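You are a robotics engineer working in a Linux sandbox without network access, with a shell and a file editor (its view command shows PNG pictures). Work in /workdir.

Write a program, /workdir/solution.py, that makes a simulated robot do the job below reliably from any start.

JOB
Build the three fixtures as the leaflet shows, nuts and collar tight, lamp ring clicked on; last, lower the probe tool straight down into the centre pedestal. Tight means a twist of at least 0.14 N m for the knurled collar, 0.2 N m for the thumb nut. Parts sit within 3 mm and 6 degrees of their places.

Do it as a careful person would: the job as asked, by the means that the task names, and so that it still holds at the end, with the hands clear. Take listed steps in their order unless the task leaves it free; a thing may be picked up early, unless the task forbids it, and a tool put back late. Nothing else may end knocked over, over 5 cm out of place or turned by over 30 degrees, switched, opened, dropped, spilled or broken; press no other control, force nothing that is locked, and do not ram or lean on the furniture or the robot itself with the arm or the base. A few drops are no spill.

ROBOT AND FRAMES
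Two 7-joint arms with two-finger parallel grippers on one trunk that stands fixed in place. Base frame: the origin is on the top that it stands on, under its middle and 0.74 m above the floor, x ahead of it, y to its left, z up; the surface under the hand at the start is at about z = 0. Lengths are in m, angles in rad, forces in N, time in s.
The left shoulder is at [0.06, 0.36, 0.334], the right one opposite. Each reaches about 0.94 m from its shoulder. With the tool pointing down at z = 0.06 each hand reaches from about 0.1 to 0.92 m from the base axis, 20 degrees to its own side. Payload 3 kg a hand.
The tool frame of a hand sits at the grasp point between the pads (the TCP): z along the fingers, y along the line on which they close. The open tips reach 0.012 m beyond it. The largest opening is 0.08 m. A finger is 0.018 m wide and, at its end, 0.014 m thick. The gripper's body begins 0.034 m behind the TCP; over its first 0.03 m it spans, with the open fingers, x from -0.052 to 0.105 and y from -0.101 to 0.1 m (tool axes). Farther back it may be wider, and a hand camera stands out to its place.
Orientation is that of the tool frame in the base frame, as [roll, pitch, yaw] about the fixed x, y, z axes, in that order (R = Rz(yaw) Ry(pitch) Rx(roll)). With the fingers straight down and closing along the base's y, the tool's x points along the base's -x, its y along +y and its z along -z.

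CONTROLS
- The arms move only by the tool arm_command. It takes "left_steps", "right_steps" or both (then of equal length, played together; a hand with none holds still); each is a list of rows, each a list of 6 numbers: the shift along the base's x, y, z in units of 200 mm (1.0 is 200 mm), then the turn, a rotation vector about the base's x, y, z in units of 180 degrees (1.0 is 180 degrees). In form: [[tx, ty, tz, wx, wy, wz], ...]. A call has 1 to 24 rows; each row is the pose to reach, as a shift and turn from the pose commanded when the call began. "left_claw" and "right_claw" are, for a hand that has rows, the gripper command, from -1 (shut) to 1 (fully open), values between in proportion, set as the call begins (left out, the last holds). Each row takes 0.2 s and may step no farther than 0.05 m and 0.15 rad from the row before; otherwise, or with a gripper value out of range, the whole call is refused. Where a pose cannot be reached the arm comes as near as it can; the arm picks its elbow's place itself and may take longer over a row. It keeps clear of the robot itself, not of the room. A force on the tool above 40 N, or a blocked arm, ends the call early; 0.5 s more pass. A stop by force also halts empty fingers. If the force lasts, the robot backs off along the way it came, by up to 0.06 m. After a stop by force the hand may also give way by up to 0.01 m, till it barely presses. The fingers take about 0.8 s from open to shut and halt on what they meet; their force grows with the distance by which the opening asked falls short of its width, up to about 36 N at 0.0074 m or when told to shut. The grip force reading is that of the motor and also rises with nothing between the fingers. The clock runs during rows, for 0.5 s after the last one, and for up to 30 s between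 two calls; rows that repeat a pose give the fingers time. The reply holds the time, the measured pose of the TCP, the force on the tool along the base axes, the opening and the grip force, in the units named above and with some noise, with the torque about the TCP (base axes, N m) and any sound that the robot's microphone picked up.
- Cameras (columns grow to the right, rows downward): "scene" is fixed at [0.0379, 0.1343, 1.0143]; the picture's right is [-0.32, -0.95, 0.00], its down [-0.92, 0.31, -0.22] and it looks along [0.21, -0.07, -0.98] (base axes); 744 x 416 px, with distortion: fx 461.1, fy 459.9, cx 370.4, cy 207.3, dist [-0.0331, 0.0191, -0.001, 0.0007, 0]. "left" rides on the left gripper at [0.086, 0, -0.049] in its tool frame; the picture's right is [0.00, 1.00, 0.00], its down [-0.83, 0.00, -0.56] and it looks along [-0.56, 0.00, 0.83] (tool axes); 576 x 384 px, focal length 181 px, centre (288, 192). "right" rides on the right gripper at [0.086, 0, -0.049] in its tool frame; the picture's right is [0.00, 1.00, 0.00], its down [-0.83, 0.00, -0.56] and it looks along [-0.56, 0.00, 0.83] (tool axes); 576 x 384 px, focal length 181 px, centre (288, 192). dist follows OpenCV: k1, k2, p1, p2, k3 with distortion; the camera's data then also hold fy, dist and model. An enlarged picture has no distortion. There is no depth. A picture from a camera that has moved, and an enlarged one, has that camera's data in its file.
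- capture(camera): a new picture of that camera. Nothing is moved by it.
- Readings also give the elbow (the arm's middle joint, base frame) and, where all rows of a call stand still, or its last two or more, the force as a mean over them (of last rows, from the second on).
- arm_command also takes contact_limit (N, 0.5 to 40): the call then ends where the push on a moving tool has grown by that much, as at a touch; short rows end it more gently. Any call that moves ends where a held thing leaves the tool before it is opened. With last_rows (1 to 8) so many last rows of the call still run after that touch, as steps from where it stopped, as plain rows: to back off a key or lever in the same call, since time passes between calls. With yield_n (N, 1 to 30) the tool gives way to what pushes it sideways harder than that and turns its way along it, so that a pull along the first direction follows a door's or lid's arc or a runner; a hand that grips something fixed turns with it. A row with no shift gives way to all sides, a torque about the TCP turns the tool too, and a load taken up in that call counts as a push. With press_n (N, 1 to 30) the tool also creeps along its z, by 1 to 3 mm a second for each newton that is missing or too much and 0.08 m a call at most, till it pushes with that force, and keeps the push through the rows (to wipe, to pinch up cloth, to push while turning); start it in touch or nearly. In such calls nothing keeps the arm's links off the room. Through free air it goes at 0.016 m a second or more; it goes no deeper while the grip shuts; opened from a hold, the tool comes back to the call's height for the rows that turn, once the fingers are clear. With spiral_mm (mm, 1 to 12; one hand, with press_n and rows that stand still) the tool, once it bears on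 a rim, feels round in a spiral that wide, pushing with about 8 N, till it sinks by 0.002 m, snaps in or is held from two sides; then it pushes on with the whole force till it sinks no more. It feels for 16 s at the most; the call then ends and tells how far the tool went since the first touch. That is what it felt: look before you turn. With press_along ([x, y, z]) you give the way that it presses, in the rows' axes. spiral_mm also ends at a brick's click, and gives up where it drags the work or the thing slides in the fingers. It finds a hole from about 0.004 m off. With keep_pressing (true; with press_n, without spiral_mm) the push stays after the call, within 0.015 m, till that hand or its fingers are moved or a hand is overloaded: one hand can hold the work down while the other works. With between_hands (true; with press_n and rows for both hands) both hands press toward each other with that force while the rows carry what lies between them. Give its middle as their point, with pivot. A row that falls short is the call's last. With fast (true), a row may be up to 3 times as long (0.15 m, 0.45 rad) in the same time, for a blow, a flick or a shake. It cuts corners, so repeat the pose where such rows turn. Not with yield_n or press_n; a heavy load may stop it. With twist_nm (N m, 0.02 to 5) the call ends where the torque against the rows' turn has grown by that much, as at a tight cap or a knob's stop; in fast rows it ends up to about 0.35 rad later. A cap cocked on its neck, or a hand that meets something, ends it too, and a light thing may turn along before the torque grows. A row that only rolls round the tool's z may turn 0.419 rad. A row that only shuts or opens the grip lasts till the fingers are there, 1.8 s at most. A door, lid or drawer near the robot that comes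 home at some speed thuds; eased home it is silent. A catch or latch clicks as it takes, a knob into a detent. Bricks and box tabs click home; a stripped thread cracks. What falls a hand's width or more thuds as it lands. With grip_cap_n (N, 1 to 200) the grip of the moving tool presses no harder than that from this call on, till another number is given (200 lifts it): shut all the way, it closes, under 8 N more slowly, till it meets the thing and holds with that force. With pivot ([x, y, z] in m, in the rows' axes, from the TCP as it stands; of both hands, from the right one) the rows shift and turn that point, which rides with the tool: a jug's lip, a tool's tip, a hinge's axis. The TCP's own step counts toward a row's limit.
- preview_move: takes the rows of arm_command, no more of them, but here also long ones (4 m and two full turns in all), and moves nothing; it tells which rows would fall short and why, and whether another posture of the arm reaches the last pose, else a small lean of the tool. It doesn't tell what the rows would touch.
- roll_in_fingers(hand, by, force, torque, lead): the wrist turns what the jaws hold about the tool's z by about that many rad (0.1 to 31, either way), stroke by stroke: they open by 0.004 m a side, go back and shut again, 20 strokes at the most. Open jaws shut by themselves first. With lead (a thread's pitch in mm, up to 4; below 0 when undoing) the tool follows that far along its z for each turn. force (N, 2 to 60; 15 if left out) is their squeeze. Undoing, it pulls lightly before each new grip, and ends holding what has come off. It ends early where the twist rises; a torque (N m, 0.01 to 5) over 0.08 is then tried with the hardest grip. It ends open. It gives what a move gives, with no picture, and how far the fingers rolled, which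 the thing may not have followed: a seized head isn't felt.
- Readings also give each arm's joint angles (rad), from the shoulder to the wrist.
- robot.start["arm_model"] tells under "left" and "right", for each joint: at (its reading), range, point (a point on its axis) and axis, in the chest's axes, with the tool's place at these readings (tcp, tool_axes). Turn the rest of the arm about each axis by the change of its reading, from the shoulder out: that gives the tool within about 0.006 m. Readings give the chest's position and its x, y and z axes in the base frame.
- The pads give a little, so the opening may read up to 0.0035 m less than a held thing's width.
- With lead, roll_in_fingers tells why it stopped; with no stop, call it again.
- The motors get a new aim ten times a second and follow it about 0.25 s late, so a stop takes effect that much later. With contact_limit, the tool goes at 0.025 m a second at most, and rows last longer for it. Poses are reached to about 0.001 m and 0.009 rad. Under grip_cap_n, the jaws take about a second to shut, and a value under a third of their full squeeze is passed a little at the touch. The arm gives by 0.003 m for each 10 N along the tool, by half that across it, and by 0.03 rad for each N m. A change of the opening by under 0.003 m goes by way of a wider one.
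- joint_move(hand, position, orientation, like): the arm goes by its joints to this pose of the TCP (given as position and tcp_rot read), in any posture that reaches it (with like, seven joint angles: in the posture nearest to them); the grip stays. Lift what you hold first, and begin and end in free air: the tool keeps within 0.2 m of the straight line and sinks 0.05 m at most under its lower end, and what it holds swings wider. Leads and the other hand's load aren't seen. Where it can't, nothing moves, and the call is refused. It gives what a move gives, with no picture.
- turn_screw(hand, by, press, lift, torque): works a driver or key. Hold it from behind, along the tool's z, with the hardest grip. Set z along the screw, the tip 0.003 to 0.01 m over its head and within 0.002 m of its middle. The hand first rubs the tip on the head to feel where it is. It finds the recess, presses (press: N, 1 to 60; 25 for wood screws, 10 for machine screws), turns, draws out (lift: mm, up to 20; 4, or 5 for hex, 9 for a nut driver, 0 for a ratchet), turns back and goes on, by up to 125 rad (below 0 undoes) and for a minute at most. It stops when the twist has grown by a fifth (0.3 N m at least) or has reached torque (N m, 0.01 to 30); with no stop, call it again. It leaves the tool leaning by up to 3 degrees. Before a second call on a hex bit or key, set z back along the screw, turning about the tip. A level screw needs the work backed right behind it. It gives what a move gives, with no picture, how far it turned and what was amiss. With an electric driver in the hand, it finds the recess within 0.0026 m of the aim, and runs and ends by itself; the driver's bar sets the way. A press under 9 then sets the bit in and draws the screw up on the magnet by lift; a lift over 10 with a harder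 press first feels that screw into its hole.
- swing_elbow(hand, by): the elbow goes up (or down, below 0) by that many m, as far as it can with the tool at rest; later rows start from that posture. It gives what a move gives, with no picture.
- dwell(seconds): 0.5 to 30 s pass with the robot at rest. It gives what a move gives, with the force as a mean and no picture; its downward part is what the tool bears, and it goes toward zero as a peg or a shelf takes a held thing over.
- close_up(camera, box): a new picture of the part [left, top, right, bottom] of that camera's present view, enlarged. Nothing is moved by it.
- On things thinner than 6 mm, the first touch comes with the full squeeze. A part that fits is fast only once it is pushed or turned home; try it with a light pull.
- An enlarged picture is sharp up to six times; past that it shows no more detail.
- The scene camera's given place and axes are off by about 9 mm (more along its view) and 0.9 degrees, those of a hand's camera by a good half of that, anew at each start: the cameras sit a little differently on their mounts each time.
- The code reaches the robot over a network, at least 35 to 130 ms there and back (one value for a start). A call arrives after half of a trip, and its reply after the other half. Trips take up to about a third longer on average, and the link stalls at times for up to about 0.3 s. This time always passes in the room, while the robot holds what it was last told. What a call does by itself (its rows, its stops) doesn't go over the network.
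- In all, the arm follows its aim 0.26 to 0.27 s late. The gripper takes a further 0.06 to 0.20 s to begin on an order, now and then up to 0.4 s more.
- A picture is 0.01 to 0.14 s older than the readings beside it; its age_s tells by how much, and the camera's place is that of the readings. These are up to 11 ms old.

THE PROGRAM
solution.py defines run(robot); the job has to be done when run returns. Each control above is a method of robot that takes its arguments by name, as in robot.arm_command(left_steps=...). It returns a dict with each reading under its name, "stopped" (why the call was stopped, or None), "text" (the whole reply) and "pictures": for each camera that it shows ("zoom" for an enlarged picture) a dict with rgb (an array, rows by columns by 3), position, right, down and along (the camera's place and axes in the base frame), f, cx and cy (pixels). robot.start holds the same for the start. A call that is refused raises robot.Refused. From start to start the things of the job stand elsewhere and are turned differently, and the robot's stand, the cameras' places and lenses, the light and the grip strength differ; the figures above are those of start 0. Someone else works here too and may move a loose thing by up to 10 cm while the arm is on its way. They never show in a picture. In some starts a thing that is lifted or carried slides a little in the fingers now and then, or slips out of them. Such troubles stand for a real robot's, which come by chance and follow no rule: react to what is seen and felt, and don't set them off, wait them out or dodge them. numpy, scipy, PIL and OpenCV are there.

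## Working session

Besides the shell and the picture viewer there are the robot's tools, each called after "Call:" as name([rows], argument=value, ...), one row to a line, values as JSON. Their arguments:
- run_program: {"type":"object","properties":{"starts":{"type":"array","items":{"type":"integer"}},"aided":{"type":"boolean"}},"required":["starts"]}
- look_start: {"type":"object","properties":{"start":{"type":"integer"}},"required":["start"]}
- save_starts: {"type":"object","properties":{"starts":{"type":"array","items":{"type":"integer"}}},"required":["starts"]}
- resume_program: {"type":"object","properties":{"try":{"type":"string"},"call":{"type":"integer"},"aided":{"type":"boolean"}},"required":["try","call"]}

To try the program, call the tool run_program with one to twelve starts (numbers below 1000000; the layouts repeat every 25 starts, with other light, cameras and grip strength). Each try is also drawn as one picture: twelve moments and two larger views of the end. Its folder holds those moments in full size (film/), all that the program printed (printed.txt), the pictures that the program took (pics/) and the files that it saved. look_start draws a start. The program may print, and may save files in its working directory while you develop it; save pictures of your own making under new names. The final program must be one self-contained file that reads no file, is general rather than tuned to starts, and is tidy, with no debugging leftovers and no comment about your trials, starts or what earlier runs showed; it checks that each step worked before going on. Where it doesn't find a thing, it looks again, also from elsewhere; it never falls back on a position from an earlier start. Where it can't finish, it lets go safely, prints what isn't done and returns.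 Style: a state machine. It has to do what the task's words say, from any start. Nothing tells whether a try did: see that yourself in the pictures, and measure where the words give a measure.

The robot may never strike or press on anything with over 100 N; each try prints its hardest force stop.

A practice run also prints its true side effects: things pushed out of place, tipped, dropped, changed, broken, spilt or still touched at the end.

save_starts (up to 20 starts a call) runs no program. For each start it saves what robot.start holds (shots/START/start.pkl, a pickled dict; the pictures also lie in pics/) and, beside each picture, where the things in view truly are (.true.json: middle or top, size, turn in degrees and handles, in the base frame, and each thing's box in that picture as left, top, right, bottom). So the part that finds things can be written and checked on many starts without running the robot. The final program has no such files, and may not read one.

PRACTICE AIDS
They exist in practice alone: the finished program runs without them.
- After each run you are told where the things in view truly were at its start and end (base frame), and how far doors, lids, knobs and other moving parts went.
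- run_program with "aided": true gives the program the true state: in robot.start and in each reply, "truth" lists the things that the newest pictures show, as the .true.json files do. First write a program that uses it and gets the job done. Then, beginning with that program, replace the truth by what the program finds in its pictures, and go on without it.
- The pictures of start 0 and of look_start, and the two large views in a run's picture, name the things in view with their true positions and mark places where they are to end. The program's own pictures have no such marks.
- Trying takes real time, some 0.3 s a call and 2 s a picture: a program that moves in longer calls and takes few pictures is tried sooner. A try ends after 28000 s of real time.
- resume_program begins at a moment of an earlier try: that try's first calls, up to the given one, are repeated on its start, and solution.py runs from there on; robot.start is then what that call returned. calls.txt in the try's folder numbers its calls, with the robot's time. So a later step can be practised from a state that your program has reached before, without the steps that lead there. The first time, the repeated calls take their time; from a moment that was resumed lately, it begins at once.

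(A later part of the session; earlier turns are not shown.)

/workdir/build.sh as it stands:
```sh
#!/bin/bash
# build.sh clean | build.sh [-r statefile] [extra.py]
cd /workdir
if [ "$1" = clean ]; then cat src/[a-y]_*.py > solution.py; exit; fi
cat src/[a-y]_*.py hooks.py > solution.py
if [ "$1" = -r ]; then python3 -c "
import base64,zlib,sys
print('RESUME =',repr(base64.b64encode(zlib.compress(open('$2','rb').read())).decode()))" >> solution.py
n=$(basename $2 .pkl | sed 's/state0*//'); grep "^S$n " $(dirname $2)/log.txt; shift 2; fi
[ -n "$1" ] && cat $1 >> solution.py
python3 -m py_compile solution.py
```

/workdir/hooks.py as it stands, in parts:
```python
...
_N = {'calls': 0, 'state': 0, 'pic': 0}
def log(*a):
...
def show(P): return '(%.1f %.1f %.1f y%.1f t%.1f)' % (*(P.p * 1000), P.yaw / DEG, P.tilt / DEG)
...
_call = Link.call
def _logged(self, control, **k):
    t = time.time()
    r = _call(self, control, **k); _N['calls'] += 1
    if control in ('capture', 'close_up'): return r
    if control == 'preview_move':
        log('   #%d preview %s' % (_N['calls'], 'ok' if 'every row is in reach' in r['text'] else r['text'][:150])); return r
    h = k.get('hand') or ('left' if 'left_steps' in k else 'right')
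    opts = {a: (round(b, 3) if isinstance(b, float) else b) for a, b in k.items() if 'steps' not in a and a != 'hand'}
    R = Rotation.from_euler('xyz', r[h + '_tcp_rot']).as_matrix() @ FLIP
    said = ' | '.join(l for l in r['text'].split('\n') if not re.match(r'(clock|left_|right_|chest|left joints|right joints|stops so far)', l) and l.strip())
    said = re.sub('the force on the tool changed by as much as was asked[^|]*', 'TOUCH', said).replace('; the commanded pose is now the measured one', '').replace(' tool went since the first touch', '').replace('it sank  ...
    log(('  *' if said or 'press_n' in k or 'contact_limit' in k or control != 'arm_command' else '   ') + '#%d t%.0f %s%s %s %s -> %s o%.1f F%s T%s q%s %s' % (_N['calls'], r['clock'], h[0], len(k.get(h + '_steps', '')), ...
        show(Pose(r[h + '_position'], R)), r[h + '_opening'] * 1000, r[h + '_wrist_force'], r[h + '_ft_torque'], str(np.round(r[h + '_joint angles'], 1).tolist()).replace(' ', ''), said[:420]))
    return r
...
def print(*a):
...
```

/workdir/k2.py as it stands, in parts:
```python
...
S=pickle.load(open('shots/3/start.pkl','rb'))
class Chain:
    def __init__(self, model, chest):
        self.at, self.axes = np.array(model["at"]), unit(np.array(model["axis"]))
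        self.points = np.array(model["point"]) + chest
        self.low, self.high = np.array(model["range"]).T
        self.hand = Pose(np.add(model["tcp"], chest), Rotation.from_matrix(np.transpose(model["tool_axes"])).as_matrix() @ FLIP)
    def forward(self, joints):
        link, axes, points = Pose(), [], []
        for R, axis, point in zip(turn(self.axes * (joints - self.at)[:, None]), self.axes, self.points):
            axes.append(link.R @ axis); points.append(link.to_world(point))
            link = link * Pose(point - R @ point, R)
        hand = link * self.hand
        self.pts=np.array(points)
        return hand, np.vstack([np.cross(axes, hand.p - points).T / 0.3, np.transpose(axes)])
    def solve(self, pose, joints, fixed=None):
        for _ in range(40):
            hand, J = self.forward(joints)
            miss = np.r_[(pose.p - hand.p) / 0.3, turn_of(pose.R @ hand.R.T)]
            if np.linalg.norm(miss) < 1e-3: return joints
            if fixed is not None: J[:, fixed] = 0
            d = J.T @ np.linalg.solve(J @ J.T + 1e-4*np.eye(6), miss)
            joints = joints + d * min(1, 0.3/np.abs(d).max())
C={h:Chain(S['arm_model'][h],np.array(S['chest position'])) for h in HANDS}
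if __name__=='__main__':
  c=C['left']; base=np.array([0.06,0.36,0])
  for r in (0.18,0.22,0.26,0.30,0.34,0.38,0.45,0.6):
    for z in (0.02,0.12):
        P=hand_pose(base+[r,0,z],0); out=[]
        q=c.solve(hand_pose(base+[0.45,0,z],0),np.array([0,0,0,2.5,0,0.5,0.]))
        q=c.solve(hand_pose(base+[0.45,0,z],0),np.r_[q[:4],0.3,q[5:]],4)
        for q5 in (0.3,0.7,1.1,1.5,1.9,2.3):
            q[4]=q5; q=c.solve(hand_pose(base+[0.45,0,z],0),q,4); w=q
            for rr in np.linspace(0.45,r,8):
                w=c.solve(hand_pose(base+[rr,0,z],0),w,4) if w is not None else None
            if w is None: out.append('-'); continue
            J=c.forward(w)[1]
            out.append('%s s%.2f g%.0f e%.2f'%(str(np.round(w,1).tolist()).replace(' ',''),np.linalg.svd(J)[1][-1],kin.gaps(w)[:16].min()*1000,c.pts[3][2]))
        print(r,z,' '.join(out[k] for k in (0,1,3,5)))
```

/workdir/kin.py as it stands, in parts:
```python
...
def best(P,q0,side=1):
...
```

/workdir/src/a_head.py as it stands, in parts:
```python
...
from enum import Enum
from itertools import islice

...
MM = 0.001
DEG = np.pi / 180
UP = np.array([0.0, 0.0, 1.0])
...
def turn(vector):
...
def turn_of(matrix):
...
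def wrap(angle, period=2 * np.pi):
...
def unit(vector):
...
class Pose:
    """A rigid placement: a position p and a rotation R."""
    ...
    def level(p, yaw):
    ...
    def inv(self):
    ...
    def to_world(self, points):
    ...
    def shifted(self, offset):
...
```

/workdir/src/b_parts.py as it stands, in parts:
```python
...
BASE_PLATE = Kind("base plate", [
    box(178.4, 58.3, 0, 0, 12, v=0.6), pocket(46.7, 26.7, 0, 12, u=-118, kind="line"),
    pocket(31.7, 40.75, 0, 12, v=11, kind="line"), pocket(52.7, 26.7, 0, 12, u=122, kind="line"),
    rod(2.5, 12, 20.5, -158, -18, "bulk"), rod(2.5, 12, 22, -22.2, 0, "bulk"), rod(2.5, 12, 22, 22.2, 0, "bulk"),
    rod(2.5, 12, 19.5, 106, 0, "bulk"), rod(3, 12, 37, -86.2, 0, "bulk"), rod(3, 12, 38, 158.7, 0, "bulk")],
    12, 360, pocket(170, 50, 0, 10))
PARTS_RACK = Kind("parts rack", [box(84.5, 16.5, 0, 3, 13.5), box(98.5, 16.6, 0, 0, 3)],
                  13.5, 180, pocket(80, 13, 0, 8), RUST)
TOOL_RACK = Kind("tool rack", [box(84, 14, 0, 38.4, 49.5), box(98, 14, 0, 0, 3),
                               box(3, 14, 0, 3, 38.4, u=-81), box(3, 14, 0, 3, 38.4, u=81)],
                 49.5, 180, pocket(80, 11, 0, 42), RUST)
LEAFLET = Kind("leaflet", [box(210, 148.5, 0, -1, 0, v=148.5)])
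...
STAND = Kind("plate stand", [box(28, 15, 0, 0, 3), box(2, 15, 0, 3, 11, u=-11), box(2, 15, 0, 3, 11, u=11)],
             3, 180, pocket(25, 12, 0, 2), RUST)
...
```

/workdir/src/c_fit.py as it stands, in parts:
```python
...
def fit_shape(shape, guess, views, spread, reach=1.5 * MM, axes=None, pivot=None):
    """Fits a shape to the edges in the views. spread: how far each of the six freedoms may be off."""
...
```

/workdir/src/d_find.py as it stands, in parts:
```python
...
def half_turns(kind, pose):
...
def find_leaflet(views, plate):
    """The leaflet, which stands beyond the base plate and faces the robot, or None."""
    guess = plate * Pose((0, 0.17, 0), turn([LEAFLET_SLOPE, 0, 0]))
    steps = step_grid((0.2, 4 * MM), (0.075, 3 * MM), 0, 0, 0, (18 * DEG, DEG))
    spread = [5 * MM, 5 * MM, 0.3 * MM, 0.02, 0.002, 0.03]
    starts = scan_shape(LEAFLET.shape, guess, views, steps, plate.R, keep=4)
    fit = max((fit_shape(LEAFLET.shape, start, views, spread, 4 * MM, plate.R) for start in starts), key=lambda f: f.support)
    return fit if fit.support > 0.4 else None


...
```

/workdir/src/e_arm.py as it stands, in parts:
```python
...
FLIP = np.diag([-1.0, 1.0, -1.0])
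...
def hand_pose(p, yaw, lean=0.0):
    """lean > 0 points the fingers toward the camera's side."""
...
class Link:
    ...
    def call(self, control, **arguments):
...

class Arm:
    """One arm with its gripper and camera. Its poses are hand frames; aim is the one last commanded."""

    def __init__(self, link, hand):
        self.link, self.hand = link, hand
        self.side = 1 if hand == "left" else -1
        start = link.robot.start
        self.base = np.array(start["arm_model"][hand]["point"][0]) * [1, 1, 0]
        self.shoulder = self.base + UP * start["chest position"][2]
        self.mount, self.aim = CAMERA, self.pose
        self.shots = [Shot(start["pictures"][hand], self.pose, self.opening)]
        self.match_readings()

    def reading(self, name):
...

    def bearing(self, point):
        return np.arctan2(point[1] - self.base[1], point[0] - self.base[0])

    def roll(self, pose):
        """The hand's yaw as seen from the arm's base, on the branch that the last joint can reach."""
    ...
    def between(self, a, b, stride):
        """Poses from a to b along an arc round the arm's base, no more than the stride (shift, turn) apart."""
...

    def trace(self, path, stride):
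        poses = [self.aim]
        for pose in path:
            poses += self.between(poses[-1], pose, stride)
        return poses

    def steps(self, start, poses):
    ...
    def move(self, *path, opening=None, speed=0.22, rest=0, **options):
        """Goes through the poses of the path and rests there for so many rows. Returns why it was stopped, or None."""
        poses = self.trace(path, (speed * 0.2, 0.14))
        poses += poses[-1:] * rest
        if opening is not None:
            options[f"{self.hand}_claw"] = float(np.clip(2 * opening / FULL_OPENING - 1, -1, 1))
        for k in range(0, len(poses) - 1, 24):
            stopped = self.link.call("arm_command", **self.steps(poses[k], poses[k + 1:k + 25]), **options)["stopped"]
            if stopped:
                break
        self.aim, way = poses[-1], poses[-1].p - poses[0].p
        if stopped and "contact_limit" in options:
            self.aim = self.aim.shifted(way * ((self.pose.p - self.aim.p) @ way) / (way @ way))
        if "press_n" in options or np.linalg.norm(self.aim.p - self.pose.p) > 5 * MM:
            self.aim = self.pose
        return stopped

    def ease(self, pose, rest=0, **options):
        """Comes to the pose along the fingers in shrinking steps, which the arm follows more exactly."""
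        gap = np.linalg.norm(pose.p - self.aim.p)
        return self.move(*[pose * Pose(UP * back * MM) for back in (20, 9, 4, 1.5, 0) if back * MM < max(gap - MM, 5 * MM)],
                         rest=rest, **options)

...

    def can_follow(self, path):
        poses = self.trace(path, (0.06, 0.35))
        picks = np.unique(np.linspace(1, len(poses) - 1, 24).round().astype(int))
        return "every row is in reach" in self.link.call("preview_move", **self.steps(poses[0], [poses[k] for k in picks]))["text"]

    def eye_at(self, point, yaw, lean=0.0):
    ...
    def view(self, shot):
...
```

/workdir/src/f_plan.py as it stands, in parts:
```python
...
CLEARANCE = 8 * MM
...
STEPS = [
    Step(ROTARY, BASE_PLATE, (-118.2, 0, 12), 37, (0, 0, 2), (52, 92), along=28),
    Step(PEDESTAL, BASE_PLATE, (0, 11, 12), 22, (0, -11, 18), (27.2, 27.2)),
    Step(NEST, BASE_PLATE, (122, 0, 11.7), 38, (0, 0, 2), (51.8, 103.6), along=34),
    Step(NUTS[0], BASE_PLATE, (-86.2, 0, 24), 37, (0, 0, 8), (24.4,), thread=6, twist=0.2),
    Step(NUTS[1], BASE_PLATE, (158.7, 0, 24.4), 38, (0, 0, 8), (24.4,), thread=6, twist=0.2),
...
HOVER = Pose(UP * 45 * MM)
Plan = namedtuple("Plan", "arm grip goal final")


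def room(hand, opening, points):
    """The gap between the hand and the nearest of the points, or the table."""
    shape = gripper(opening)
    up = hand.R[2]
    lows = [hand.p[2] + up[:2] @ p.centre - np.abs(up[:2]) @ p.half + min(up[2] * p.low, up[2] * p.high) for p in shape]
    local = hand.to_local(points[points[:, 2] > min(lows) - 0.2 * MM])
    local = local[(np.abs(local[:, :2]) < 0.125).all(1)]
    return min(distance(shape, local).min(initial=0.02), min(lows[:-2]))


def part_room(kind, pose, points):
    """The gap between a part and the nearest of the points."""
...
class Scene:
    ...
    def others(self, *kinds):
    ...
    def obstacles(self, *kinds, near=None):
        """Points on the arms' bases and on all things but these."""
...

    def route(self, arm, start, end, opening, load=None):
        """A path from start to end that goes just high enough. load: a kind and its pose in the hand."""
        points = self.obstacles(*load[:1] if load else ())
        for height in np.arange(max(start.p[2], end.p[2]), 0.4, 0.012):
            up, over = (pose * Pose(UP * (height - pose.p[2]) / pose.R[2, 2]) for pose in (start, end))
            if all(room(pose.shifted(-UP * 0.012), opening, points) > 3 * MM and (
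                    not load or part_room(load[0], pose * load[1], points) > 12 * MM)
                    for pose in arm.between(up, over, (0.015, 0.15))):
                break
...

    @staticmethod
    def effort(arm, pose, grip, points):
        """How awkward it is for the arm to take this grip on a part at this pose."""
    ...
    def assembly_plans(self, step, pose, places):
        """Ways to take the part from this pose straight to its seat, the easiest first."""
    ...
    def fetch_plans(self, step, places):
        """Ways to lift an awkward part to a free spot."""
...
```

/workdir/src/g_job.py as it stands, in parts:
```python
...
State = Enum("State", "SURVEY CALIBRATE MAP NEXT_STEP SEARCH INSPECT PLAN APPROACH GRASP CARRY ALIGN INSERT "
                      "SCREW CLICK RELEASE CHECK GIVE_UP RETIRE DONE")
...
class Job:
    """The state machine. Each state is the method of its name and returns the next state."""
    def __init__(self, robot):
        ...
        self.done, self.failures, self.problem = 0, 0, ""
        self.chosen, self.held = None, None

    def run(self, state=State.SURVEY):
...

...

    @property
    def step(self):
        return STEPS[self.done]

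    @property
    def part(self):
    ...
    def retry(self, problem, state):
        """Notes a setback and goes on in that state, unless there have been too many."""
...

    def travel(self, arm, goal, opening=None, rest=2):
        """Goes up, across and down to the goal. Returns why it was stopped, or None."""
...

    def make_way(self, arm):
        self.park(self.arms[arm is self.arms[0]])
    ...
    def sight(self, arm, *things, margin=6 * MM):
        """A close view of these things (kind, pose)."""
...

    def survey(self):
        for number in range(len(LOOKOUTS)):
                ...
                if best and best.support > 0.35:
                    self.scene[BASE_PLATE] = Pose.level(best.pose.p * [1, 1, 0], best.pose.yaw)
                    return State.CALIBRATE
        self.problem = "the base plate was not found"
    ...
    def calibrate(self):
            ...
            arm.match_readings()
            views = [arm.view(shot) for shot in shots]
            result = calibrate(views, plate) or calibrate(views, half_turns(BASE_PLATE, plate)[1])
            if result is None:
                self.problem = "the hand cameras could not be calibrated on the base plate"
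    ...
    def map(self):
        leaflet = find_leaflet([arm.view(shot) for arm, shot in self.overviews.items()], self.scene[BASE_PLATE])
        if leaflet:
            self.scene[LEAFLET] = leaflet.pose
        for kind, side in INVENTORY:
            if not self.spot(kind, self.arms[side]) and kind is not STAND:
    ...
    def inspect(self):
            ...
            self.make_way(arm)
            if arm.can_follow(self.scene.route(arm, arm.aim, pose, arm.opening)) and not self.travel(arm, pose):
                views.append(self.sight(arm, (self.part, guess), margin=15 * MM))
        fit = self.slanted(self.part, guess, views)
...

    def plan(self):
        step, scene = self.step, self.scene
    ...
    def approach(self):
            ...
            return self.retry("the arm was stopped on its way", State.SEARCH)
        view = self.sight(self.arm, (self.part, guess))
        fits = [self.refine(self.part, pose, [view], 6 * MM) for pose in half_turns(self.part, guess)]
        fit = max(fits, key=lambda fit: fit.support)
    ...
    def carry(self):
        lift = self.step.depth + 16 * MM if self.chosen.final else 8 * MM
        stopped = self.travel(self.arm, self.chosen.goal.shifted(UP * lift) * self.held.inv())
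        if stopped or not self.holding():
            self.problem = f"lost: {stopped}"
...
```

```bash
cd /workdir && (sed -n '/^class Chain/,/^C=/p' k2.py | sed '$d'; cat <<'E'
def run(robot):
    job=Job(robot); L,R=job.arms
    C={a:Chain(robot.start['arm_model'][a.hand],np.array(robot.start['chest position'])) for a in job.arms}
    def go(a,*path):
        P=a.trace(path,(0.044,0.14))[1:]
        for k in range(0,len(P),6): a.move(*P[k:k+6])
    def jm(a,P,sw=0):
        q=np.array([-a.side*a.bearing(P.p)+sw,0,-sw,2.4,0,0.6,a.side*a.roll(P)])
        q=C[a].solve(P,q,2); log('like',q)
        try: job.link.call('joint_move',hand=a.hand,position=P.p.tolist(),orientation=Rotation.from_matrix(P.R@FLIP).as_euler('xyz').tolist(),like=q.tolist())
        except robot.Refused as e: log('refused',e)
        a.aim=P; log('    got',np.array(a.reading('joint angles')), show(C[a].forward(np.array(a.reading('joint angles')))[0]))
    jm(L,hand_pose((0.36,0.64,0.28),20*DEG))
    jm(R,hand_pose((0.36,-0.64,0.28),-20*DEG))
    jm(R,hand_pose((0.32,0.2,0.2),86*DEG))
    jm(R,hand_pose((0.31,-0.17,0.15),90*DEG))
    jm(R,hand_pose((0.31,-0.17,0.15),90*DEG),0.8)
    jm(R,hand_pose((0.31,-0.17,0.15),90*DEG))
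    jm(R,hand_pose((0.31,-0.17,0.15),-90*DEG))
    log('down'); go(R,hand_pose((0.31,-0.17,0.07),-90*DEG)); go(R,hand_pose((0.31,-0.17,0.04),-90*DEG)); go(R,hand_pose((0.31,-0.17,0.15),-90*DEG))
    P=hand_pose((0.2,-0.30,0.06),203*DEG,35*DEG)
    jm(R,P*Pose(UP*0.1)); go(R,P); go(R,P*Pose(UP*0.1))
    P=hand_pose((0.2,-0.30,0.06),23*DEG,35*DEG)
    jm(R,hand_pose((0.36,-0.64,0.28),-20*DEG))
    P=hand_pose((0.2,-0.30,0.06),53*DEG,35*DEG)
    jm(R,P*Pose(UP*0.1)); go(R,P); go(R,P*Pose(UP*0.1))
E
) > x.py; ./build.sh x.py
```

```text
(no output)
```

Call:
run_program(starts=[3])

```text
start 3: the program ran to its end; ended at 47 s after 23 calls; force stops 0; side effects: none; picture: runs/023_start3/film.png
truly, at the start (base frame, m): rotary base middle [0.136, 0.098, 0.009], turned -124.0 degrees; steel plate middle [0.323, 0.257, 0.004], turned -94.0 degrees; chrome barrel middle [0.405, 0.288, 0.022], turned -90.0 degrees; blue ring middle [0.234, 0.194, 0.005], turned -59.0 degrees; brass core middle [0.405, 0.246, 0.02], turned -90.0 degrees; trial key tool middle [0.405, -0.325, 0.056], turned -90.0 degrees; pedestal block middle [0.318, -0.467, 0.02], turned -74.0 degrees; green cell middle [0.422, 0.374, 0.013], turned -102.0 degrees; spring contact middle [0.405, 0.204, 0.024], turned -90.0 degrees; pedestal barrel middle [0.405, 0.162, 0.035], turned -90.0 degrees; trial probe tool middle [0.405, -0.269, 0.047], turned -90.0 degrees; nest base middle [0.249, -0.306, 0.006], turned -98.0 degrees; reader housing middle [0.337, -0.328, 0.007], turned -101.0 degrees; trial stylus tool middle [0.405, -0.381, 0.047], turned -90.0 degrees; knurled collar middle [0.226, 0.26, 0.007], turned -88.0 degrees; lamp ring middle [0.297, 0.406, 0.005],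 turned -109.0 degrees
truly, at the end (base frame, m): rotary base middle [0.136, 0.098, 0.009], turned -124.0 degrees; steel plate middle [0.323, 0.257, 0.004], turned -94.0 degrees; chrome barrel middle [0.405, 0.288, 0.022], turned -90.0 degrees; blue ring middle [0.234, 0.194, 0.005], turned -59.0 degrees; brass core middle [0.405, 0.246, 0.02], turned -90.0 degrees; trial key tool middle [0.405, -0.325, 0.056], turned -90.0 degrees; pedestal block middle [0.318, -0.467, 0.02], turned -74.0 degrees; green cell middle [0.422, 0.374, 0.013], turned -102.0 degrees; spring contact middle [0.405, 0.204, 0.024], turned -90.0 degrees; pedestal barrel middle [0.405, 0.162, 0.035], turned -90.0 degrees; nest base middle [0.249, -0.306, 0.006], turned -98.0 degrees; reader housing middle [0.337, -0.328, 0.007], turned -101.0 degrees; trial stylus tool middle [0.405, -0.381, 0.047], turned -90.0 degrees; knurled collar middle [0.226, 0.26, 0.007], turned -88.0 degrees; lamp ring middle [0.297, 0.406, 0.005], turned -109.0 degrees; thumb nut middle [0.484, 0.379, 0.009], turned -77.0 degrees
```

```bash
cd /workdir && sed -E "s/ o[0-9.]+ F\[[^]]*\] T\[[^]]*\]//; s/\{'position.*\} ->/->/" runs/023_start3/log.txt | cut -c1-240
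```

```text
like [-0.75 -0.35  0.    2.59 -0.    0.9  -0.4 ]
  *#1 t2 l0 joint_move -> (359.8 640.4 280.5 y19.7 t0.1) q[-0.7,-0.3,-0.0,2.6,-0.0,0.9,-0.4] 
    got [-0.72 -0.35 -0.03  2.58 -0.01  0.91 -0.4 ] (359.7 640.5 280.2 y19.8 t0.1)
like [-0.75 -0.35  0.    2.59  0.    0.91 -0.4 ]
  *#2 t5 r0 joint_move -> (359.8 -639.9 279.8 y-20.0 t0.3) q[-0.7,-0.4,-0.0,2.6,-0.0,0.9,-0.4] 
    got [-0.72 -0.35 -0.03  2.59 -0.01  0.9  -0.39] (359.9 -640.0 280.8 y-20.1 t0.4)
like [ 1.14  0.36  0.    1.94  0.    0.84 -0.36]
  *#3 t8 r0 joint_move -> (320.0 199.8 200.3 y85.9 t0.4) q[1.1,0.4,0.0,1.9,-0.0,0.9,-0.4] 
    got [ 1.09  0.36  0.04  1.94 -0.02  0.85 -0.35] (319.7 199.6 200.1 y85.9 t0.4)
like [ 0.65 -0.33  0.    2.99  0.    0.48 -0.92]
  *#4 t11 r0 joint_move -> (309.9 -169.9 150.3 y89.8 t0.1) q[0.7,-0.3,-0.0,3.0,-0.0,0.5,-0.9] 
    got [ 0.65 -0.33 -0.01  2.99 -0.01  0.48 -0.91] (310.2 -170.0 150.6 y89.8 t0.2)
like [ 1.29 -0.42 -0.8   2.96 -0.59  0.56 -0.52]
  *#5 t13 r0 joint_move -> (310.1 -170.0 149.8 y89.9 t0.3) q[1.3,-0.4,-0.8,3.0,-0.6,0.5,-0.5] 
    got [ 1.28 -0.42 -0.79  2.97 -0.58  0.55 -0.53] (310.6 -169.9 150.1 y89.8 t0.4)
like [ 0.65 -0.33  0.    2.99  0.    0.48 -0.92]
  *#6 t15 r0 joint_move -> (310.0 -170.0 150.0 y90.0 t0.2) q[0.6,-0.3,0.0,3.0,-0.0,0.5,-0.9] 
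    got [ 0.65 -0.33  0.    2.99 -0.    0.48 -0.92] (310.2 -170.1 150.1 y89.9 t0.2)
like [ 0.65 -0.33  0.    2.99  0.    0.48  2.22]
  *#7 t20 r0 joint_move -> (310.2 -170.2 150.0 y-90.0 t0.1) q[0.4,-0.3,0.3,3.0,0.2,0.5,2.1] 
    got [ 0.38 -0.34  0.34  2.99  0.24  0.49  2.06] (310.3 -170.5 150.1 y-90.1 t0.1)
down
   #8 t22 r2   -> (311.0 -171.1 70.1 y-89.9 t0.2) q[-0.8,-0.6,1.8,2.8,1.4,0.6,1.3] 
   #9 t23 r1   -> (310.5 -170.5 39.8 y-89.9 t0.1) q[-1.0,-0.6,2.0,2.8,1.5,0.6,1.2] 
   #10 t24 r3   -> (309.0 -170.2 149.6 y-90.0 t0.1) q[-0.4,-0.7,1.3,2.9,1.1,0.8,1.5] 
like [ 0.39 -0.47  0.    3.89 -0.01 -0.89 -3.14]
refused it found no way there; nothing moved
    got [-0.36 -0.74  1.26  2.91  1.05  0.83  1.51] (308.9 -170.8 149.4 y-90.0 t0.0)
   #11 t26 r3   -> (362.6 -148.4 67.9 y-89.9 t0.2) q[-1.1,-0.6,1.9,2.7,1.2,0.6,1.3] 
   #12 t28 r6   -> (333.0 -181.1 78.7 y-44.9 t5.4) q[-1.0,-0.3,1.8,2.8,1.1,0.4,0.6] 
   #13 t29 r6   -> (303.1 -210.8 90.5 y0.4 t10.7) q[-0.6,-0.3,1.3,2.9,0.8,0.6,-0.0] 
   #14 t31 r6   -> (270.7 -239.6 102.2 y45.4 t16.3) q[-0.4,-0.4,1.2,3.0,0.6,0.7,-0.6] 
  *#15 t33 r6   -> (243.0 -261.4 112.3 y84.2 t21.2) q[-0.2,-1.7,1.8,3.0,1.4,1.7,-1.6] right hand out of reach, approached as far as the arm can: row 6 (row 6: joint 2, 4 at its end (1 is at the shoulder); short by 0.007 m and 0.105 rad)
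  *#16 t34 r7   -> (242.0 -261.1 113.0 y85.0 t21.1) q[-0.2,-1.7,1.8,3.0,1.4,1.7,-1.6] right hand out of reach, approached as far as the arm can: row 1 (row 1: joint 2, 4 at its end (1 is at the shoulder); short by 0.007 m and 0.105 rad)
  *#17 t35 r13   -> (242.1 -261.5 114.7 y85.9 t21.4) q[-0.2,-1.7,1.8,3.0,1.4,1.7,-1.6] right hand out of reach, approached as far as the arm can: row 1 (row 1: joint 2, 4 at its end (1 is at the shoulder); short by 0.007 m and 0.105 rad)
  *#18 t36 r16   -> (240.9 -261.2 115.6 y86.8 t21.9) q[-0.2,-1.7,1.7,3.0,1.4,1.7,-1.6] right hand out of reach, approached as far as the arm can: row 1 (row 1: joint 2, 4 at its end (1 is at the shoulder); short by 0.007 m and 0.105 rad)
like [-0.75 -0.35  0.    2.59  0.    0.91 -0.4 ]
  *#19 t39 r0 joint_move -> (359.7 -639.7 280.1 y-20.2 t0.2) q[-0.7,-0.4,-0.0,2.6,-0.0,0.9,-0.4] 
    got [-0.73 -0.35 -0.02  2.59 -0.01  0.9  -0.39] (359.2 -639.9 280.0 y-20.3 t0.2)
like [ 0.66 -0.28  0.    2.93 -0.17  1.09 -0.14]
  *#20 t42 r0 joint_move -> (233.8 -254.3 141.6 y53.3 t34.9) q[0.6,-0.3,0.0,2.9,-0.2,1.1,-0.1] 
    got [ 0.64 -0.29  0.03  2.94 -0.16  1.09 -0.15] (233.5 -254.7 141.5 y53.3 t35.0)
   #21 t46 r3   -> (199.1 -300.0 58.6 y53.3 t35.1) q[-0.6,-1.0,1.9,3.0,1.1,1.2,-1.1] 
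   #22 t47 r3   -> (233.3 -255.8 140.0 y53.2 t34.8) q[-0.5,-1.1,1.5,2.9,0.8,1.5,-1.0] 
```

```bash
cd /workdir && python3 - <<'E'
p='src/e_arm.py'; s=open(p).read()
s=s.replace('''class Arm:
    """One arm''','''class Chain:
    """The seven joints of an arm."""

    def __init__(self, model, chest):
        self.at, self.axes = np.array(model["at"]), unit(np.array(model["axis"]))
        self.points = np.add(model["point"], chest)
        self.low, self.high = np.transpose(model["range"]) + [[0.02], [-0.02]]
        self.hand = Pose(np.add(model["tcp"], chest), Rotation.from_matrix(np.transpose(model["tool_axes"])).as_matrix() @ FLIP)

    def forward(self, joints):
        """The hand's pose, and how it changes with each joint."""
        link, axes, points = Pose(), [], []
        for R, axis, point in zip(turn(self.axes * (joints - self.at)[:, None]), self.axes, self.points):
            axes.append(link.R @ axis)
            points.append(link.to_world(point))
            link = link * Pose(point - R @ point, R)
        hand = link * self.hand
        return hand, np.hstack([np.cross(axes, hand.p - points) / 0.3, axes]).T

    def solve(self, pose, joints):
        """The joint angles near these that reach the pose, or None."""
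        for _ in range(25):
            hand, slope = self.forward(joints)
            miss = np.r_[(pose.p - hand.p) / 0.3, turn_of(pose.R @ hand.R.T)]
            if np.linalg.norm(miss) < 0.004:
                return joints
            for _ in range(2):
                change = slope.T @ np.linalg.solve(slope @ slope.T + 3e-4 * np.eye(6), miss)
                slope = slope * ~((joints <= self.low) & (change < 0) | (joints >= self.high) & (change > 0))
            joints = np.clip(joints + change * min(1, 0.3 / np.abs(change).max()), self.low, self.high)
        return None

    def follow(self, joints, poses):
        """The joint angles after going through the poses, or None."""
        for pose in poses:
            if joints is not None:
                joints = self.solve(pose, joints)
        return joints


class Arm:
    """One arm''')
s=s.replace('''        self.base = np.array(start["arm_model"][hand]["point"][0]) * [1, 1, 0]
        self.shoulder = self.base + UP * start["chest position"][2]
''','''        self.chain = Chain(start["arm_model"][hand], start["chest position"])
        self.shoulder = self.chain.points[0]
        self.base = self.shoulder * [1, 1, 0]
''')
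s=s.replace('''    def bearing(self, point):''','''    @property
    def joints(self):
        return np.array(self.reading("joint angles"))

    def bearing(self, point):''')
s=s.replace('''    def trace(self, path, stride):
        poses = [self.aim]
        for pose in path:
            poses += self.between(poses[-1], pose, stride)
        return poses
''','''    def trace(self, path, stride=(0.03, 0.3)):
        poses = list(path[:1])
        for pose in path[1:]:
            poses += self.between(poses[-1], pose, stride)
        return poses

    def posture(self, path):
        """Joint angles at the start and the end of the path, with the elbow as upright as the path allows, or None."""
        for swing in (0, 0.7, -0.7):
            seed = [swing - self.side * self.bearing(path[0].p), 0, -swing, 2.4, 0, 0.7, self.side * self.roll(path[0])]
            first = self.chain.solve(path[0], np.array(seed))
            last = self.chain.follow(first, self.trace(path))
            if last is not None:
                return first, last
        return None
''')
s=s.replace('''        poses = self.trace(path, (speed * 0.2, 0.14))
''','''        poses = self.trace((self.aim,) + path, (speed * 0.2, 0.14))
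''')
s=s.replace('''            stopped = self.link.call("arm_command", **self.steps(poses[k], poses[k + 1:k + 25]), **options)["stopped"]
            if stopped:
''','''            reply = self.link.call("arm_command", **self.steps(poses[k], poses[k + 1:k + 25]), **options)
            stopped = reply["stopped"] or ("out of reach" if "out of reach" in reply["text"] else None)
            if stopped:
''')
s=s.replace('''    def ease(self, pose, rest=0, **options):''','''    def swing(self, goal, joints):
        """Goes to the goal by turning the joints evenly to these angles. Returns why it was stopped, or None."""
        legs = int(np.abs(joints - self.joints)[:6].max() / 1.1) + 1
        for number, like in enumerate(np.linspace(self.joints, joints, legs + 1)[1:], 1):
            pose = goal if number == legs else self.chain.forward(like)[0]
            try:
                stopped = self.link.call("joint_move", hand=self.hand, position=pose.p.tolist(), like=like.tolist(),
                                         orientation=Rotation.from_matrix(pose.R @ FLIP).as_euler("xyz").tolist())["stopped"]
            except self.link.robot.Refused as refusal:
                return str(refusal)
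            self.aim = self.pose if stopped else pose
            if stopped:
                return stopped
        return None

    def ease(self, pose, rest=0, **options):''')
s=s.replace('''    def can_follow(self, path):
        poses = self.trace(path, (0.06, 0.35))
        picks = np.unique(np.linspace(1, len(poses) - 1, 24).round().astype(int))
        return "every row is in reach" in self.link.call("preview_move", **self.steps(poses[0], [poses[k] for k in picks]))["text"]
''','''    def can_follow(self, *path):
        poses = self.trace((self.aim,) + path)
        return "every row is in reach" in self.link.call("preview_move", **self.steps(poses[0], poses[1:25]))["text"]
''')
open(p,'w').write(s)

p='src/f_plan.py'; s=open(p).read()
a=s.index('    def route(self'); b=s.index('    @staticmethod\n    def effort')
s=s[:a]+'''    def route(self, arm, start, joints, path, opening, load=None):
        """The lowest clear way from the start to the path: up along the fingers, across by the joints, then down.

        load: a kind and its pose in the hand.
        """
        points = self.obstacles(*load[:1] if load else ())

        def clear(hand):
            return room(hand.shifted(-UP * 0.012), opening, points) > 3 * MM and (
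                not load or part_room(load[0], hand * load[1], points) > 12 * MM)

        for height in np.arange(min(start.p[2], path[0].p[2]), 0.4, 0.012):
            up, over = (pose * Pose(UP * max(height - pose.p[2], 0) / pose.R[2, 2]) for pose in (start, path[0]))
            if not (clear(up) and clear(over)):
                continue
            first, arrival = arm.chain.follow(joints, arm.trace([start, up])), arm.posture([over] + path)
            if first is not None and arrival:
                count = int(np.abs(arrival[0] - first) @ [40, 40, 30, 30, 15, 15, 7]) + 2
                if all(clear(arm.chain.forward(angles)[0]) for angles in np.linspace(first, arrival[0], count)[1:-1]):
                    return Route(up, over, *arrival)
        return None

'''+s[b:]
s=s.replace('''Plan = namedtuple("Plan", "arm grip goal final")
''','''Plan = namedtuple("Plan", "arm grip goal final")
Route = namedtuple("Route", "up over joints_over joints_at_end")
''')
s=s.replace('''    lows = [hand.p[2] + up[:2] @ p.centre''','''    lows = [hand.p[2] + up[:2] @ p.centre''')
open(p,'w').write(s)

p='src/g_job.py'; s=open(p).read()
a=s.index('    def travel(self'); b=s.index('    def make_way')
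s=s[:a]+'''    def travel(self, arm, *path, opening=None, rest=2):
        """Goes up, across and down to the first pose, ready for the others. Returns why it was stopped, or None."""
        load = (self.part, self.held) if self.held else None
        route = self.scene.route(arm, arm.aim, arm.joints, list(path), max(arm.opening, opening or 0), load)
        if route is None:
            return "no clear way"
        stopped = np.linalg.norm(route.up.p - arm.aim.p) > 2 * MM and arm.move(route.up, speed=0.12)
        stopped = stopped or arm.swing(route.over, route.joints_over)
        if not stopped and len(path) > 1 and not arm.can_follow(*path):
            return "out of reach"
        return stopped or arm.move(path[0], opening=opening, rest=rest)

    def park(self, arm):
        rest = hand_pose((0.36, 0.64 * arm.side, 0.28), 20 * DEG * arm.side)
        if np.linalg.norm(arm.pose.p - rest.p) > 0.01:
            self.travel(arm, rest, rest=0)

'''+s[b:]
s=s.replace('''                    self.scene[BASE_PLATE] = Pose.level(best.pose.p * [1, 1, 0], best.pose.yaw)
                    return State.CALIBRATE''','''                    self.scene[BASE_PLATE] = Pose.level(best.pose.p * [1, 1, 0], wrap(best.pose.yaw + np.pi / 2, np.pi) - np.pi / 2)
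                    self.place_leaflet()
                    return State.CALIBRATE''')
s=s.replace('''            views = [arm.view(shot) for shot in shots]
            result = calibrate(views, plate) or calibrate(views, half_turns(BASE_PLATE, plate)[1])
''','''            result = calibrate([arm.view(shot) for shot in shots], plate)
''')
s=s.replace('''        leaflet = find_leaflet([arm.view(shot) for arm, shot in self.overviews.items()], self.scene[BASE_PLATE])
        if leaflet:
            self.scene[LEAFLET] = leaflet.pose
''','''        self.place_leaflet()
''')
s=s.replace('''    def survey(self):''','''    def place_leaflet(self):
        self.scene[LEAFLET] = find_leaflet([arm.view(shot) for arm, shot in self.overviews.items()], self.scene[BASE_PLATE]).pose

    def survey(self):''')
s=s.replace('''            if arm.can_follow(self.scene.route(arm, arm.aim, pose, arm.opening)) and not self.travel(arm, pose):
''','''            if not self.travel(arm, pose):
''')
a=s.index('    def plan(self'); b=s.index('        view = self.sight(self.arm, (self.part, guess))\n        fits')
s=s[:a]+'''    def feasible(self, plan):
        """Whether the arm has a way to the part and on to its goal."""
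        arm, opening = plan.arm, plan.grip.width + CLEARANCE
        pick, place = self.scene[self.part] * plan.grip.pose, plan.goal * plan.grip.pose
        if any(arm is other and np.linalg.norm(turn_of(pose.R.T @ pick.R)) < 4 * DEG and np.linalg.norm(pose.p - pick.p) < 8 * MM
               for other, pose in self.unreachable):
            return False
        way = self.scene.route(arm, arm.aim, arm.joints, [pick * HOVER, pick], opening)
        return bool(way and self.scene.route(arm, pick, way.joints_at_end, [place.shifted(UP * self.lift(plan)), place],
                                             opening, (self.part, plan.grip.pose.inv())))

    def lift(self, plan):
        return self.step.depth + 16 * MM if plan.final else 14 * MM

    def plan(self):
        step, scene = self.step, self.scene
        places = scene.places(step)
        plans = chain(scene.assembly_plans(step, scene[self.part], places), scene.fetch_plans(step, places))
        self.chosen = next(filter(self.feasible, plans), None)
        if self.chosen:
            return State.APPROACH
        self.problem = "no way to grip it"
        return State.GIVE_UP

    def approach(self):
        guess, grip = self.scene[self.part], self.chosen.grip
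        pick = guess * grip.pose
        self.make_way(self.arm)
        stopped = self.travel(self.arm, pick * HOVER, pick, opening=grip.width + CLEARANCE)
        if stopped:
            self.unreachable.append((self.arm, pick))
            return self.retry(f"the arm did not get there ({stopped})", State.PLAN)
'''+s[b:]
s=s.replace('''        self.chosen, self.held = None, None
''','''        self.chosen, self.held, self.unreachable = None, None, []
''')
s=s.replace('''        lift = self.step.depth + 16 * MM if self.chosen.final else 8 * MM
        stopped = self.travel(self.arm, self.chosen.goal.shifted(UP * lift) * self.held.inv())
''','''        place = self.chosen.goal * self.held.inv()
        stopped = self.travel(self.arm, place.shifted(UP * self.lift(self.chosen)), place)
''')
open(p,'w').write(s)
p='src/a_head.py'; s=open(p).read()
s=s.replace('from itertools import islice','from itertools import chain, islice')
open(p,'w').write(s)
p='src/d_find.py'; s=open(p).read()
s=s.replace('''    """The leaflet, which stands beyond the base plate and faces the robot, or None."""''','''    """The best fit of the leaflet, which stands beyond the base plate and faces the robot."""''')
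s=s.replace('''    fit = max((fit_shape(LEAFLET.shape, start, views, spread, 4 * MM, plate.R) for start in starts), key=lambda f: f.support)
    return fit if fit.support > 0.4 else None
''','''    return max((fit_shape(LEAFLET.shape, start, views, spread, 4 * MM, plate.R) for start in starts), key=lambda fit: fit.support)
''')
open(p,'w').write(s)
p='hooks.py'; s=open(p).read()
s=s.replace("opts = {a: (round(b, 3) if isinstance(b, float) else b) for a, b in k.items() if 'steps' not in a and a != 'hand'}","opts = {a: (round(b, 3) if isinstance(b, float) else b) for a, b in k.items() if 'steps' not in a and a not in ('hand', 'position', 'orientation', 'like')}")
s=s.replace("or control != 'arm_command' else","or control not in ('arm_command', 'joint_move') else")
s=s.replace("    r = _call(self, control, **k); _N['calls'] += 1\n","    try: r = _call(self, control, **k)\n    except self.robot.Refused as e:\n        log('  *REFUSED', control, e); raise\n    _N['calls'] += 1\n")
open(p,'w').write(s)
E
echo 'del STEPS[3:5]' > x.py; ./build.sh x.py
cat > t4.py <<'E'
from dev import *
import time,sys
class FakeRobot:
    def __init__(s,st): s.start=pickle.load(open(f'shots/{st}/start.pkl','rb'))
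_old=open('t4old.py').read() if os.path.exists('t4old.py') else ''
def job_of(st):
    job=Job(FakeRobot(st)); sc=job.scene
    ks={k.name:k for k in [BASE_PLATE,LEAFLET,PARTS_RACK,TOOL_RACK,STAND]+[s.part for s in STEPS]}
    for n,(p,R) in pickle.load(open(f'cache/map{st}.pkl','rb')).items(): sc[ks[n]]=Pose(p,R)
    if STAND not in sc.things: sc[STAND]=Pose.level((0.33,0.213,0),-90*DEG)
    return job
if __name__=='__main__':
  cv2.setNumThreads(1)
  for st in map(int,sys.argv[1:]):
    job=job_of(st); sc=job.scene; out=[]; t0=time.time()
    for job.done,step in enumerate(STEPS):
        s=step.part.name[:6]
        for k in range(3):
            pose=sc[step.part]; r=job.plan(); p=job.chosen
            if r is not State.APPROACH: s+=' %s(%.0f,%.0f)'%(r.name,*pose.p[:2]*1000); break
            if p.final:
                g=[room(x*p.grip.pose,p.grip.width+CLEARANCE,sc.obstacles(step.part))*1000 for x in(pose,p.goal)]
                s+=' %s'%(p.arm.hand[0].upper())+(' gap%.0f/%.0f'%tuple(g) if min(g)<5 else ''); break
            s+=' fetch%s%.0f'%(p.arm.hand[0],p.grip.pose.tilt/DEG); sc[step.part]=p.goal
        sc[step.part]=Pose.level((sc[step.host]*step.seat).p,-90*DEG); out.append(s)
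    print(st,'; '.join(out),'%.0fs'%(time.time()-t0),flush=True)
E
ls shots cache; export OPENBLAS_NUM_THREADS=1; (python3 t4.py 0 1 2 & python3 t4.py 3 4 5; wait)
```

```text
cache:
a.txt
b.txt
det.pkl
map0.pkl
map1.pkl
map10.pkl
map11.pkl
map2.pkl
map3.pkl
map4.pkl
map5.pkl
map6.pkl
map7.pkl
map8.pkl
map9.pkl
mounts0.pkl
mounts1.pkl
mounts10.pkl
mounts11.pkl
mounts2.pkl
mounts3.pkl
mounts4.pkl
mounts5.pkl
mounts6.pkl
mounts7.pkl
mounts8.pkl
mounts9.pkl

shots:
0
1
10
11
2
3
4
5
6
7
8
9
3 rotary R; pedest fetchr15 R; nest b L; first  L; second fetchr25 R; chrome L; steel  L; brass  L; blue r R; spring L; green  L; pedest L; knurle R gap16/4; lamp r fetchl15 L; reader fetchl15 R; key to R; stylus R; probe  R 42s
0 rotary R; pedest fetchr40 R; nest b L; first  L; second R; chrome L; steel  fetchl0 L; brass  L; blue r GIVE_UP(185,321); spring L; green  L; pedest L; knurle R gap20/4; lamp r fetchl15 L; reader fetchl0 R; key to R; stylus R; probe  R 51s
1 rotary L; pedest fetchr35 R; nest b GIVE_UP(199,-244); first  L; second R; chrome L; steel  R; brass  L; blue r R gap5/9; spring L; green  L; pedest L; knurle R gap20/4; lamp r L; reader fetchl0 R; key to R; stylus R; probe  R 20s
4 rotary R; pedest L; nest b fetchr35 R; first  L; second fetchr15 R; chrome L; steel  L; brass  L; blue r R; spring L; green  L; pedest L; knurle R gap20/4; lamp r R; reader fetchl0 R; key to R; stylus R; probe  R 38s
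2 rotary R; pedest fetchr35 R; nest b GIVE_UP(178,-262); first  L; second R; chrome L; steel  GIVE_UP(325,172); brass  L; blue r fetchr25 L; spring L; green  L; pedest L; knurle R gap20/4; lamp r R; reader fetchr15 R; key to R; stylus R; probe  R 45s
5 rotary R; pedest fetchr25 R; nest b L; first  L; second R; chrome L; steel  fetchr45 L; brass  L; blue r R; spring L gap5/20; green  R; pedest L; knurle L gap20/4; lamp r fetchl15 L; reader fetchr15 R; key to R; stylus R; probe  R 48s
```

Call:
run_program(starts=[3])

```text
start 3: the program ran to its end; ended at 231 s after 116 calls; force stops 0; side effects: none; picture: runs/024_start3/film.png
truly, at the start (base frame, m): rotary base middle [0.136, 0.098, 0.009], turned -124.0 degrees; steel plate middle [0.323, 0.257, 0.004], turned -94.0 degrees; chrome barrel middle [0.405, 0.288, 0.022], turned -90.0 degrees; blue ring middle [0.234, 0.194, 0.005], turned -59.0 degrees; brass core middle [0.405, 0.246, 0.02], turned -90.0 degrees; trial key tool middle [0.405, -0.325, 0.056], turned -90.0 degrees; pedestal block middle [0.318, -0.467, 0.02], turned -74.0 degrees; green cell middle [0.422, 0.374, 0.013], turned -102.0 degrees; spring contact middle [0.405, 0.204, 0.024], turned -90.0 degrees; pedestal barrel middle [0.405, 0.162, 0.035], turned -90.0 degrees; trial probe tool middle [0.405, -0.269, 0.047], turned -90.0 degrees; nest base middle [0.249, -0.306, 0.006], turned -98.0 degrees; reader housing middle [0.337, -0.328, 0.007], turned -101.0 degrees; trial stylus tool middle [0.405, -0.381, 0.047], turned -90.0 degrees; knurled collar middle [0.226, 0.26, 0.007], turned -88.0 degrees; lamp ring middle [0.297, 0.406, 0.005], turned -109.0 degrees
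truly, at the end (base frame, m): rotary base middle [0.31, 0.068, 0.021], turned -90.0 degrees; steel plate middle [0.323, 0.257, 0.004], turned -94.0 degrees; chrome barrel middle [0.405, 0.288, 0.022], turned -90.0 degrees; blue ring middle [0.234, 0.194, 0.005], turned -59.0 degrees; brass core middle [0.405, 0.246, 0.02], turned -90.0 degrees; trial key tool middle [0.405, -0.325, 0.056], turned -90.0 degrees; pedestal block middle [0.341, -0.475, 0.02], turned -90.0 degrees; green cell middle [0.422, 0.374, 0.013], turned -102.0 degrees; spring contact middle [0.405, 0.204, 0.024], turned -90.0 degrees; pedestal barrel middle [0.405, 0.162, 0.035], turned -90.0 degrees; trial probe tool middle [0.405, -0.269, 0.047], turned -90.0 degrees; nest base middle [0.249, -0.306, 0.006], turned -98.0 degrees; reader housing middle [0.337, -0.328, 0.007], turned -101.0 degrees; trial stylus tool middle [0.405, -0.381, 0.047], turned -90.0 degrees; knurled collar middle [0.226, 0.26, 0.007], turned -88.0 degrees; lamp ring middle [0.297, 0.406, 0.005], turned -109.0 degrees
pedestal block: the arm did not get there (it found no way there; nothing moved)
pedestal block: the arm did not get there (out of reach)
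Stopped: no way to grip it
Not done: pedestal block, nest base, chrome barrel, steel plate, brass core, blue ring, spring contact, green cell, pedestal barrel, knurled collar, lamp ring, reader housing, key tool, stylus tool, probe tool
```

```bash
cd /workdir && W=190 ./lg | grep -vE "FIT.*sup (0.[89]|1)" | tail -75
```

```text
S6 #40 APPROACH rotary base right grip (0.0 0.0 14.0 y180.0 t0.0) w52 goal (309.8 67.9 12.0 y-90.0 t0.0) final
  FIT2 refine rotary base sup 0.57 n305 d=[ 1.3   0.69 -0.26] (136.1 98.0 -0.3 y56.3 t0.0)
  *#55 t119 r1  {cl: 7} -> (309.8 68.1 25.6 y89.8 t0.1) o51.5 F[-0.4, 0.4, 1.5] stop row 1: TOUCH
S11 #55 RELEASE rotary base height -0.43
S15 #58 APPROACH pedestal block right grip (0.0 -11.0 31.1 y90.0 t15.0) w27 goal (340.0 -475.0 0.0 y-90.0 t0.0) STAGE
  FIT6 refine pedestal block sup 0.46 n420 d=[0.88 0.26 0.07] (318.8 -467.2 0.1 y106.5 t0.1)
  *#71 t141 r1  {cl: 3} -> (328.2 -474.7 31.1 y0.2 t15.1) o26.9 F[-0.2, 0.4, 0.3] stop row 1: TOUCH
S18 #71 RELEASE pedestal block height -0.02
S21 #74 APPROACH pedestal block right grip (0.0 -11.0 30.0 y90.0 t0.0) w27 goal (320.8 -50.3 12.0 y-90.0 t0.0) final
  *REFUSED joint_move it found no way there; nothing moved
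PRINT pedestal block: the arm did not get there (it found no way there; nothing moved)
S23 #75 APPROACH pedestal block right grip (0.0 -11.0 30.0 y180.0 t0.0) w27 goal (320.8 -50.3 12.0 y-90.0 t0.0) final
   #77 preview right hand would fall short: row 2, 3 (row 2: joint 4 at its end (1 is at the shoulder); short by 0.018 m and 0.0 rad; another posture of the arm reac
PRINT pedestal block: the arm did not get there (out of reach)
S25 #77 APPROACH pedestal block right grip (0.0 -11.0 30.0 y0.0 t0.0) w27 goal (340.0 -475.0 0.0 y-90.0 t0.0) STAGE
  FIT9 refine pedestal block sup 0.48 n415 d=[-0.01 -0.08  0.12] (339.5 -475.1 0.1 y90.1 t0.1)
  *#91 t180 r1  {cl: 3} -> (328.7 -474.0 30.2 y-90.0 t0.2) o27.3 F[0.7, 0.7, -0.4] stop row 1: TOUCH
S28 #91 RELEASE pedestal block height 0.01
S31 #94 APPROACH pedestal block right grip (0.0 -11.0 30.0 y0.0 t0.0) w27 goal (340.0 -475.0 0.0 y-90.0 t0.0) STAGE
  FIT12 refine pedestal block sup 0.46 n415 d=[-0.09 -0.24  0.11] (339.6 -474.2 0.2 y90.1 t0.1)
  *#112 t228 r1  {cl: 3} -> (329.9 -476.2 29.4 y-90.2 t0.2) o27.4 F[0.1, 0.1, -0.2] stop row 1: TOUCH
S34 #112 RELEASE pedestal block height 0.29
S37 #115 GIVE_UP pedestal block 
PRINT Stopped: no way to grip it
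PRINT Not done: pedestal block, nest base, chrome barrel, steel plate, brass core, blue ring, spring contact, green cell, pedestal barrel, knurled collar, lamp ring, reader housing, key tool
```

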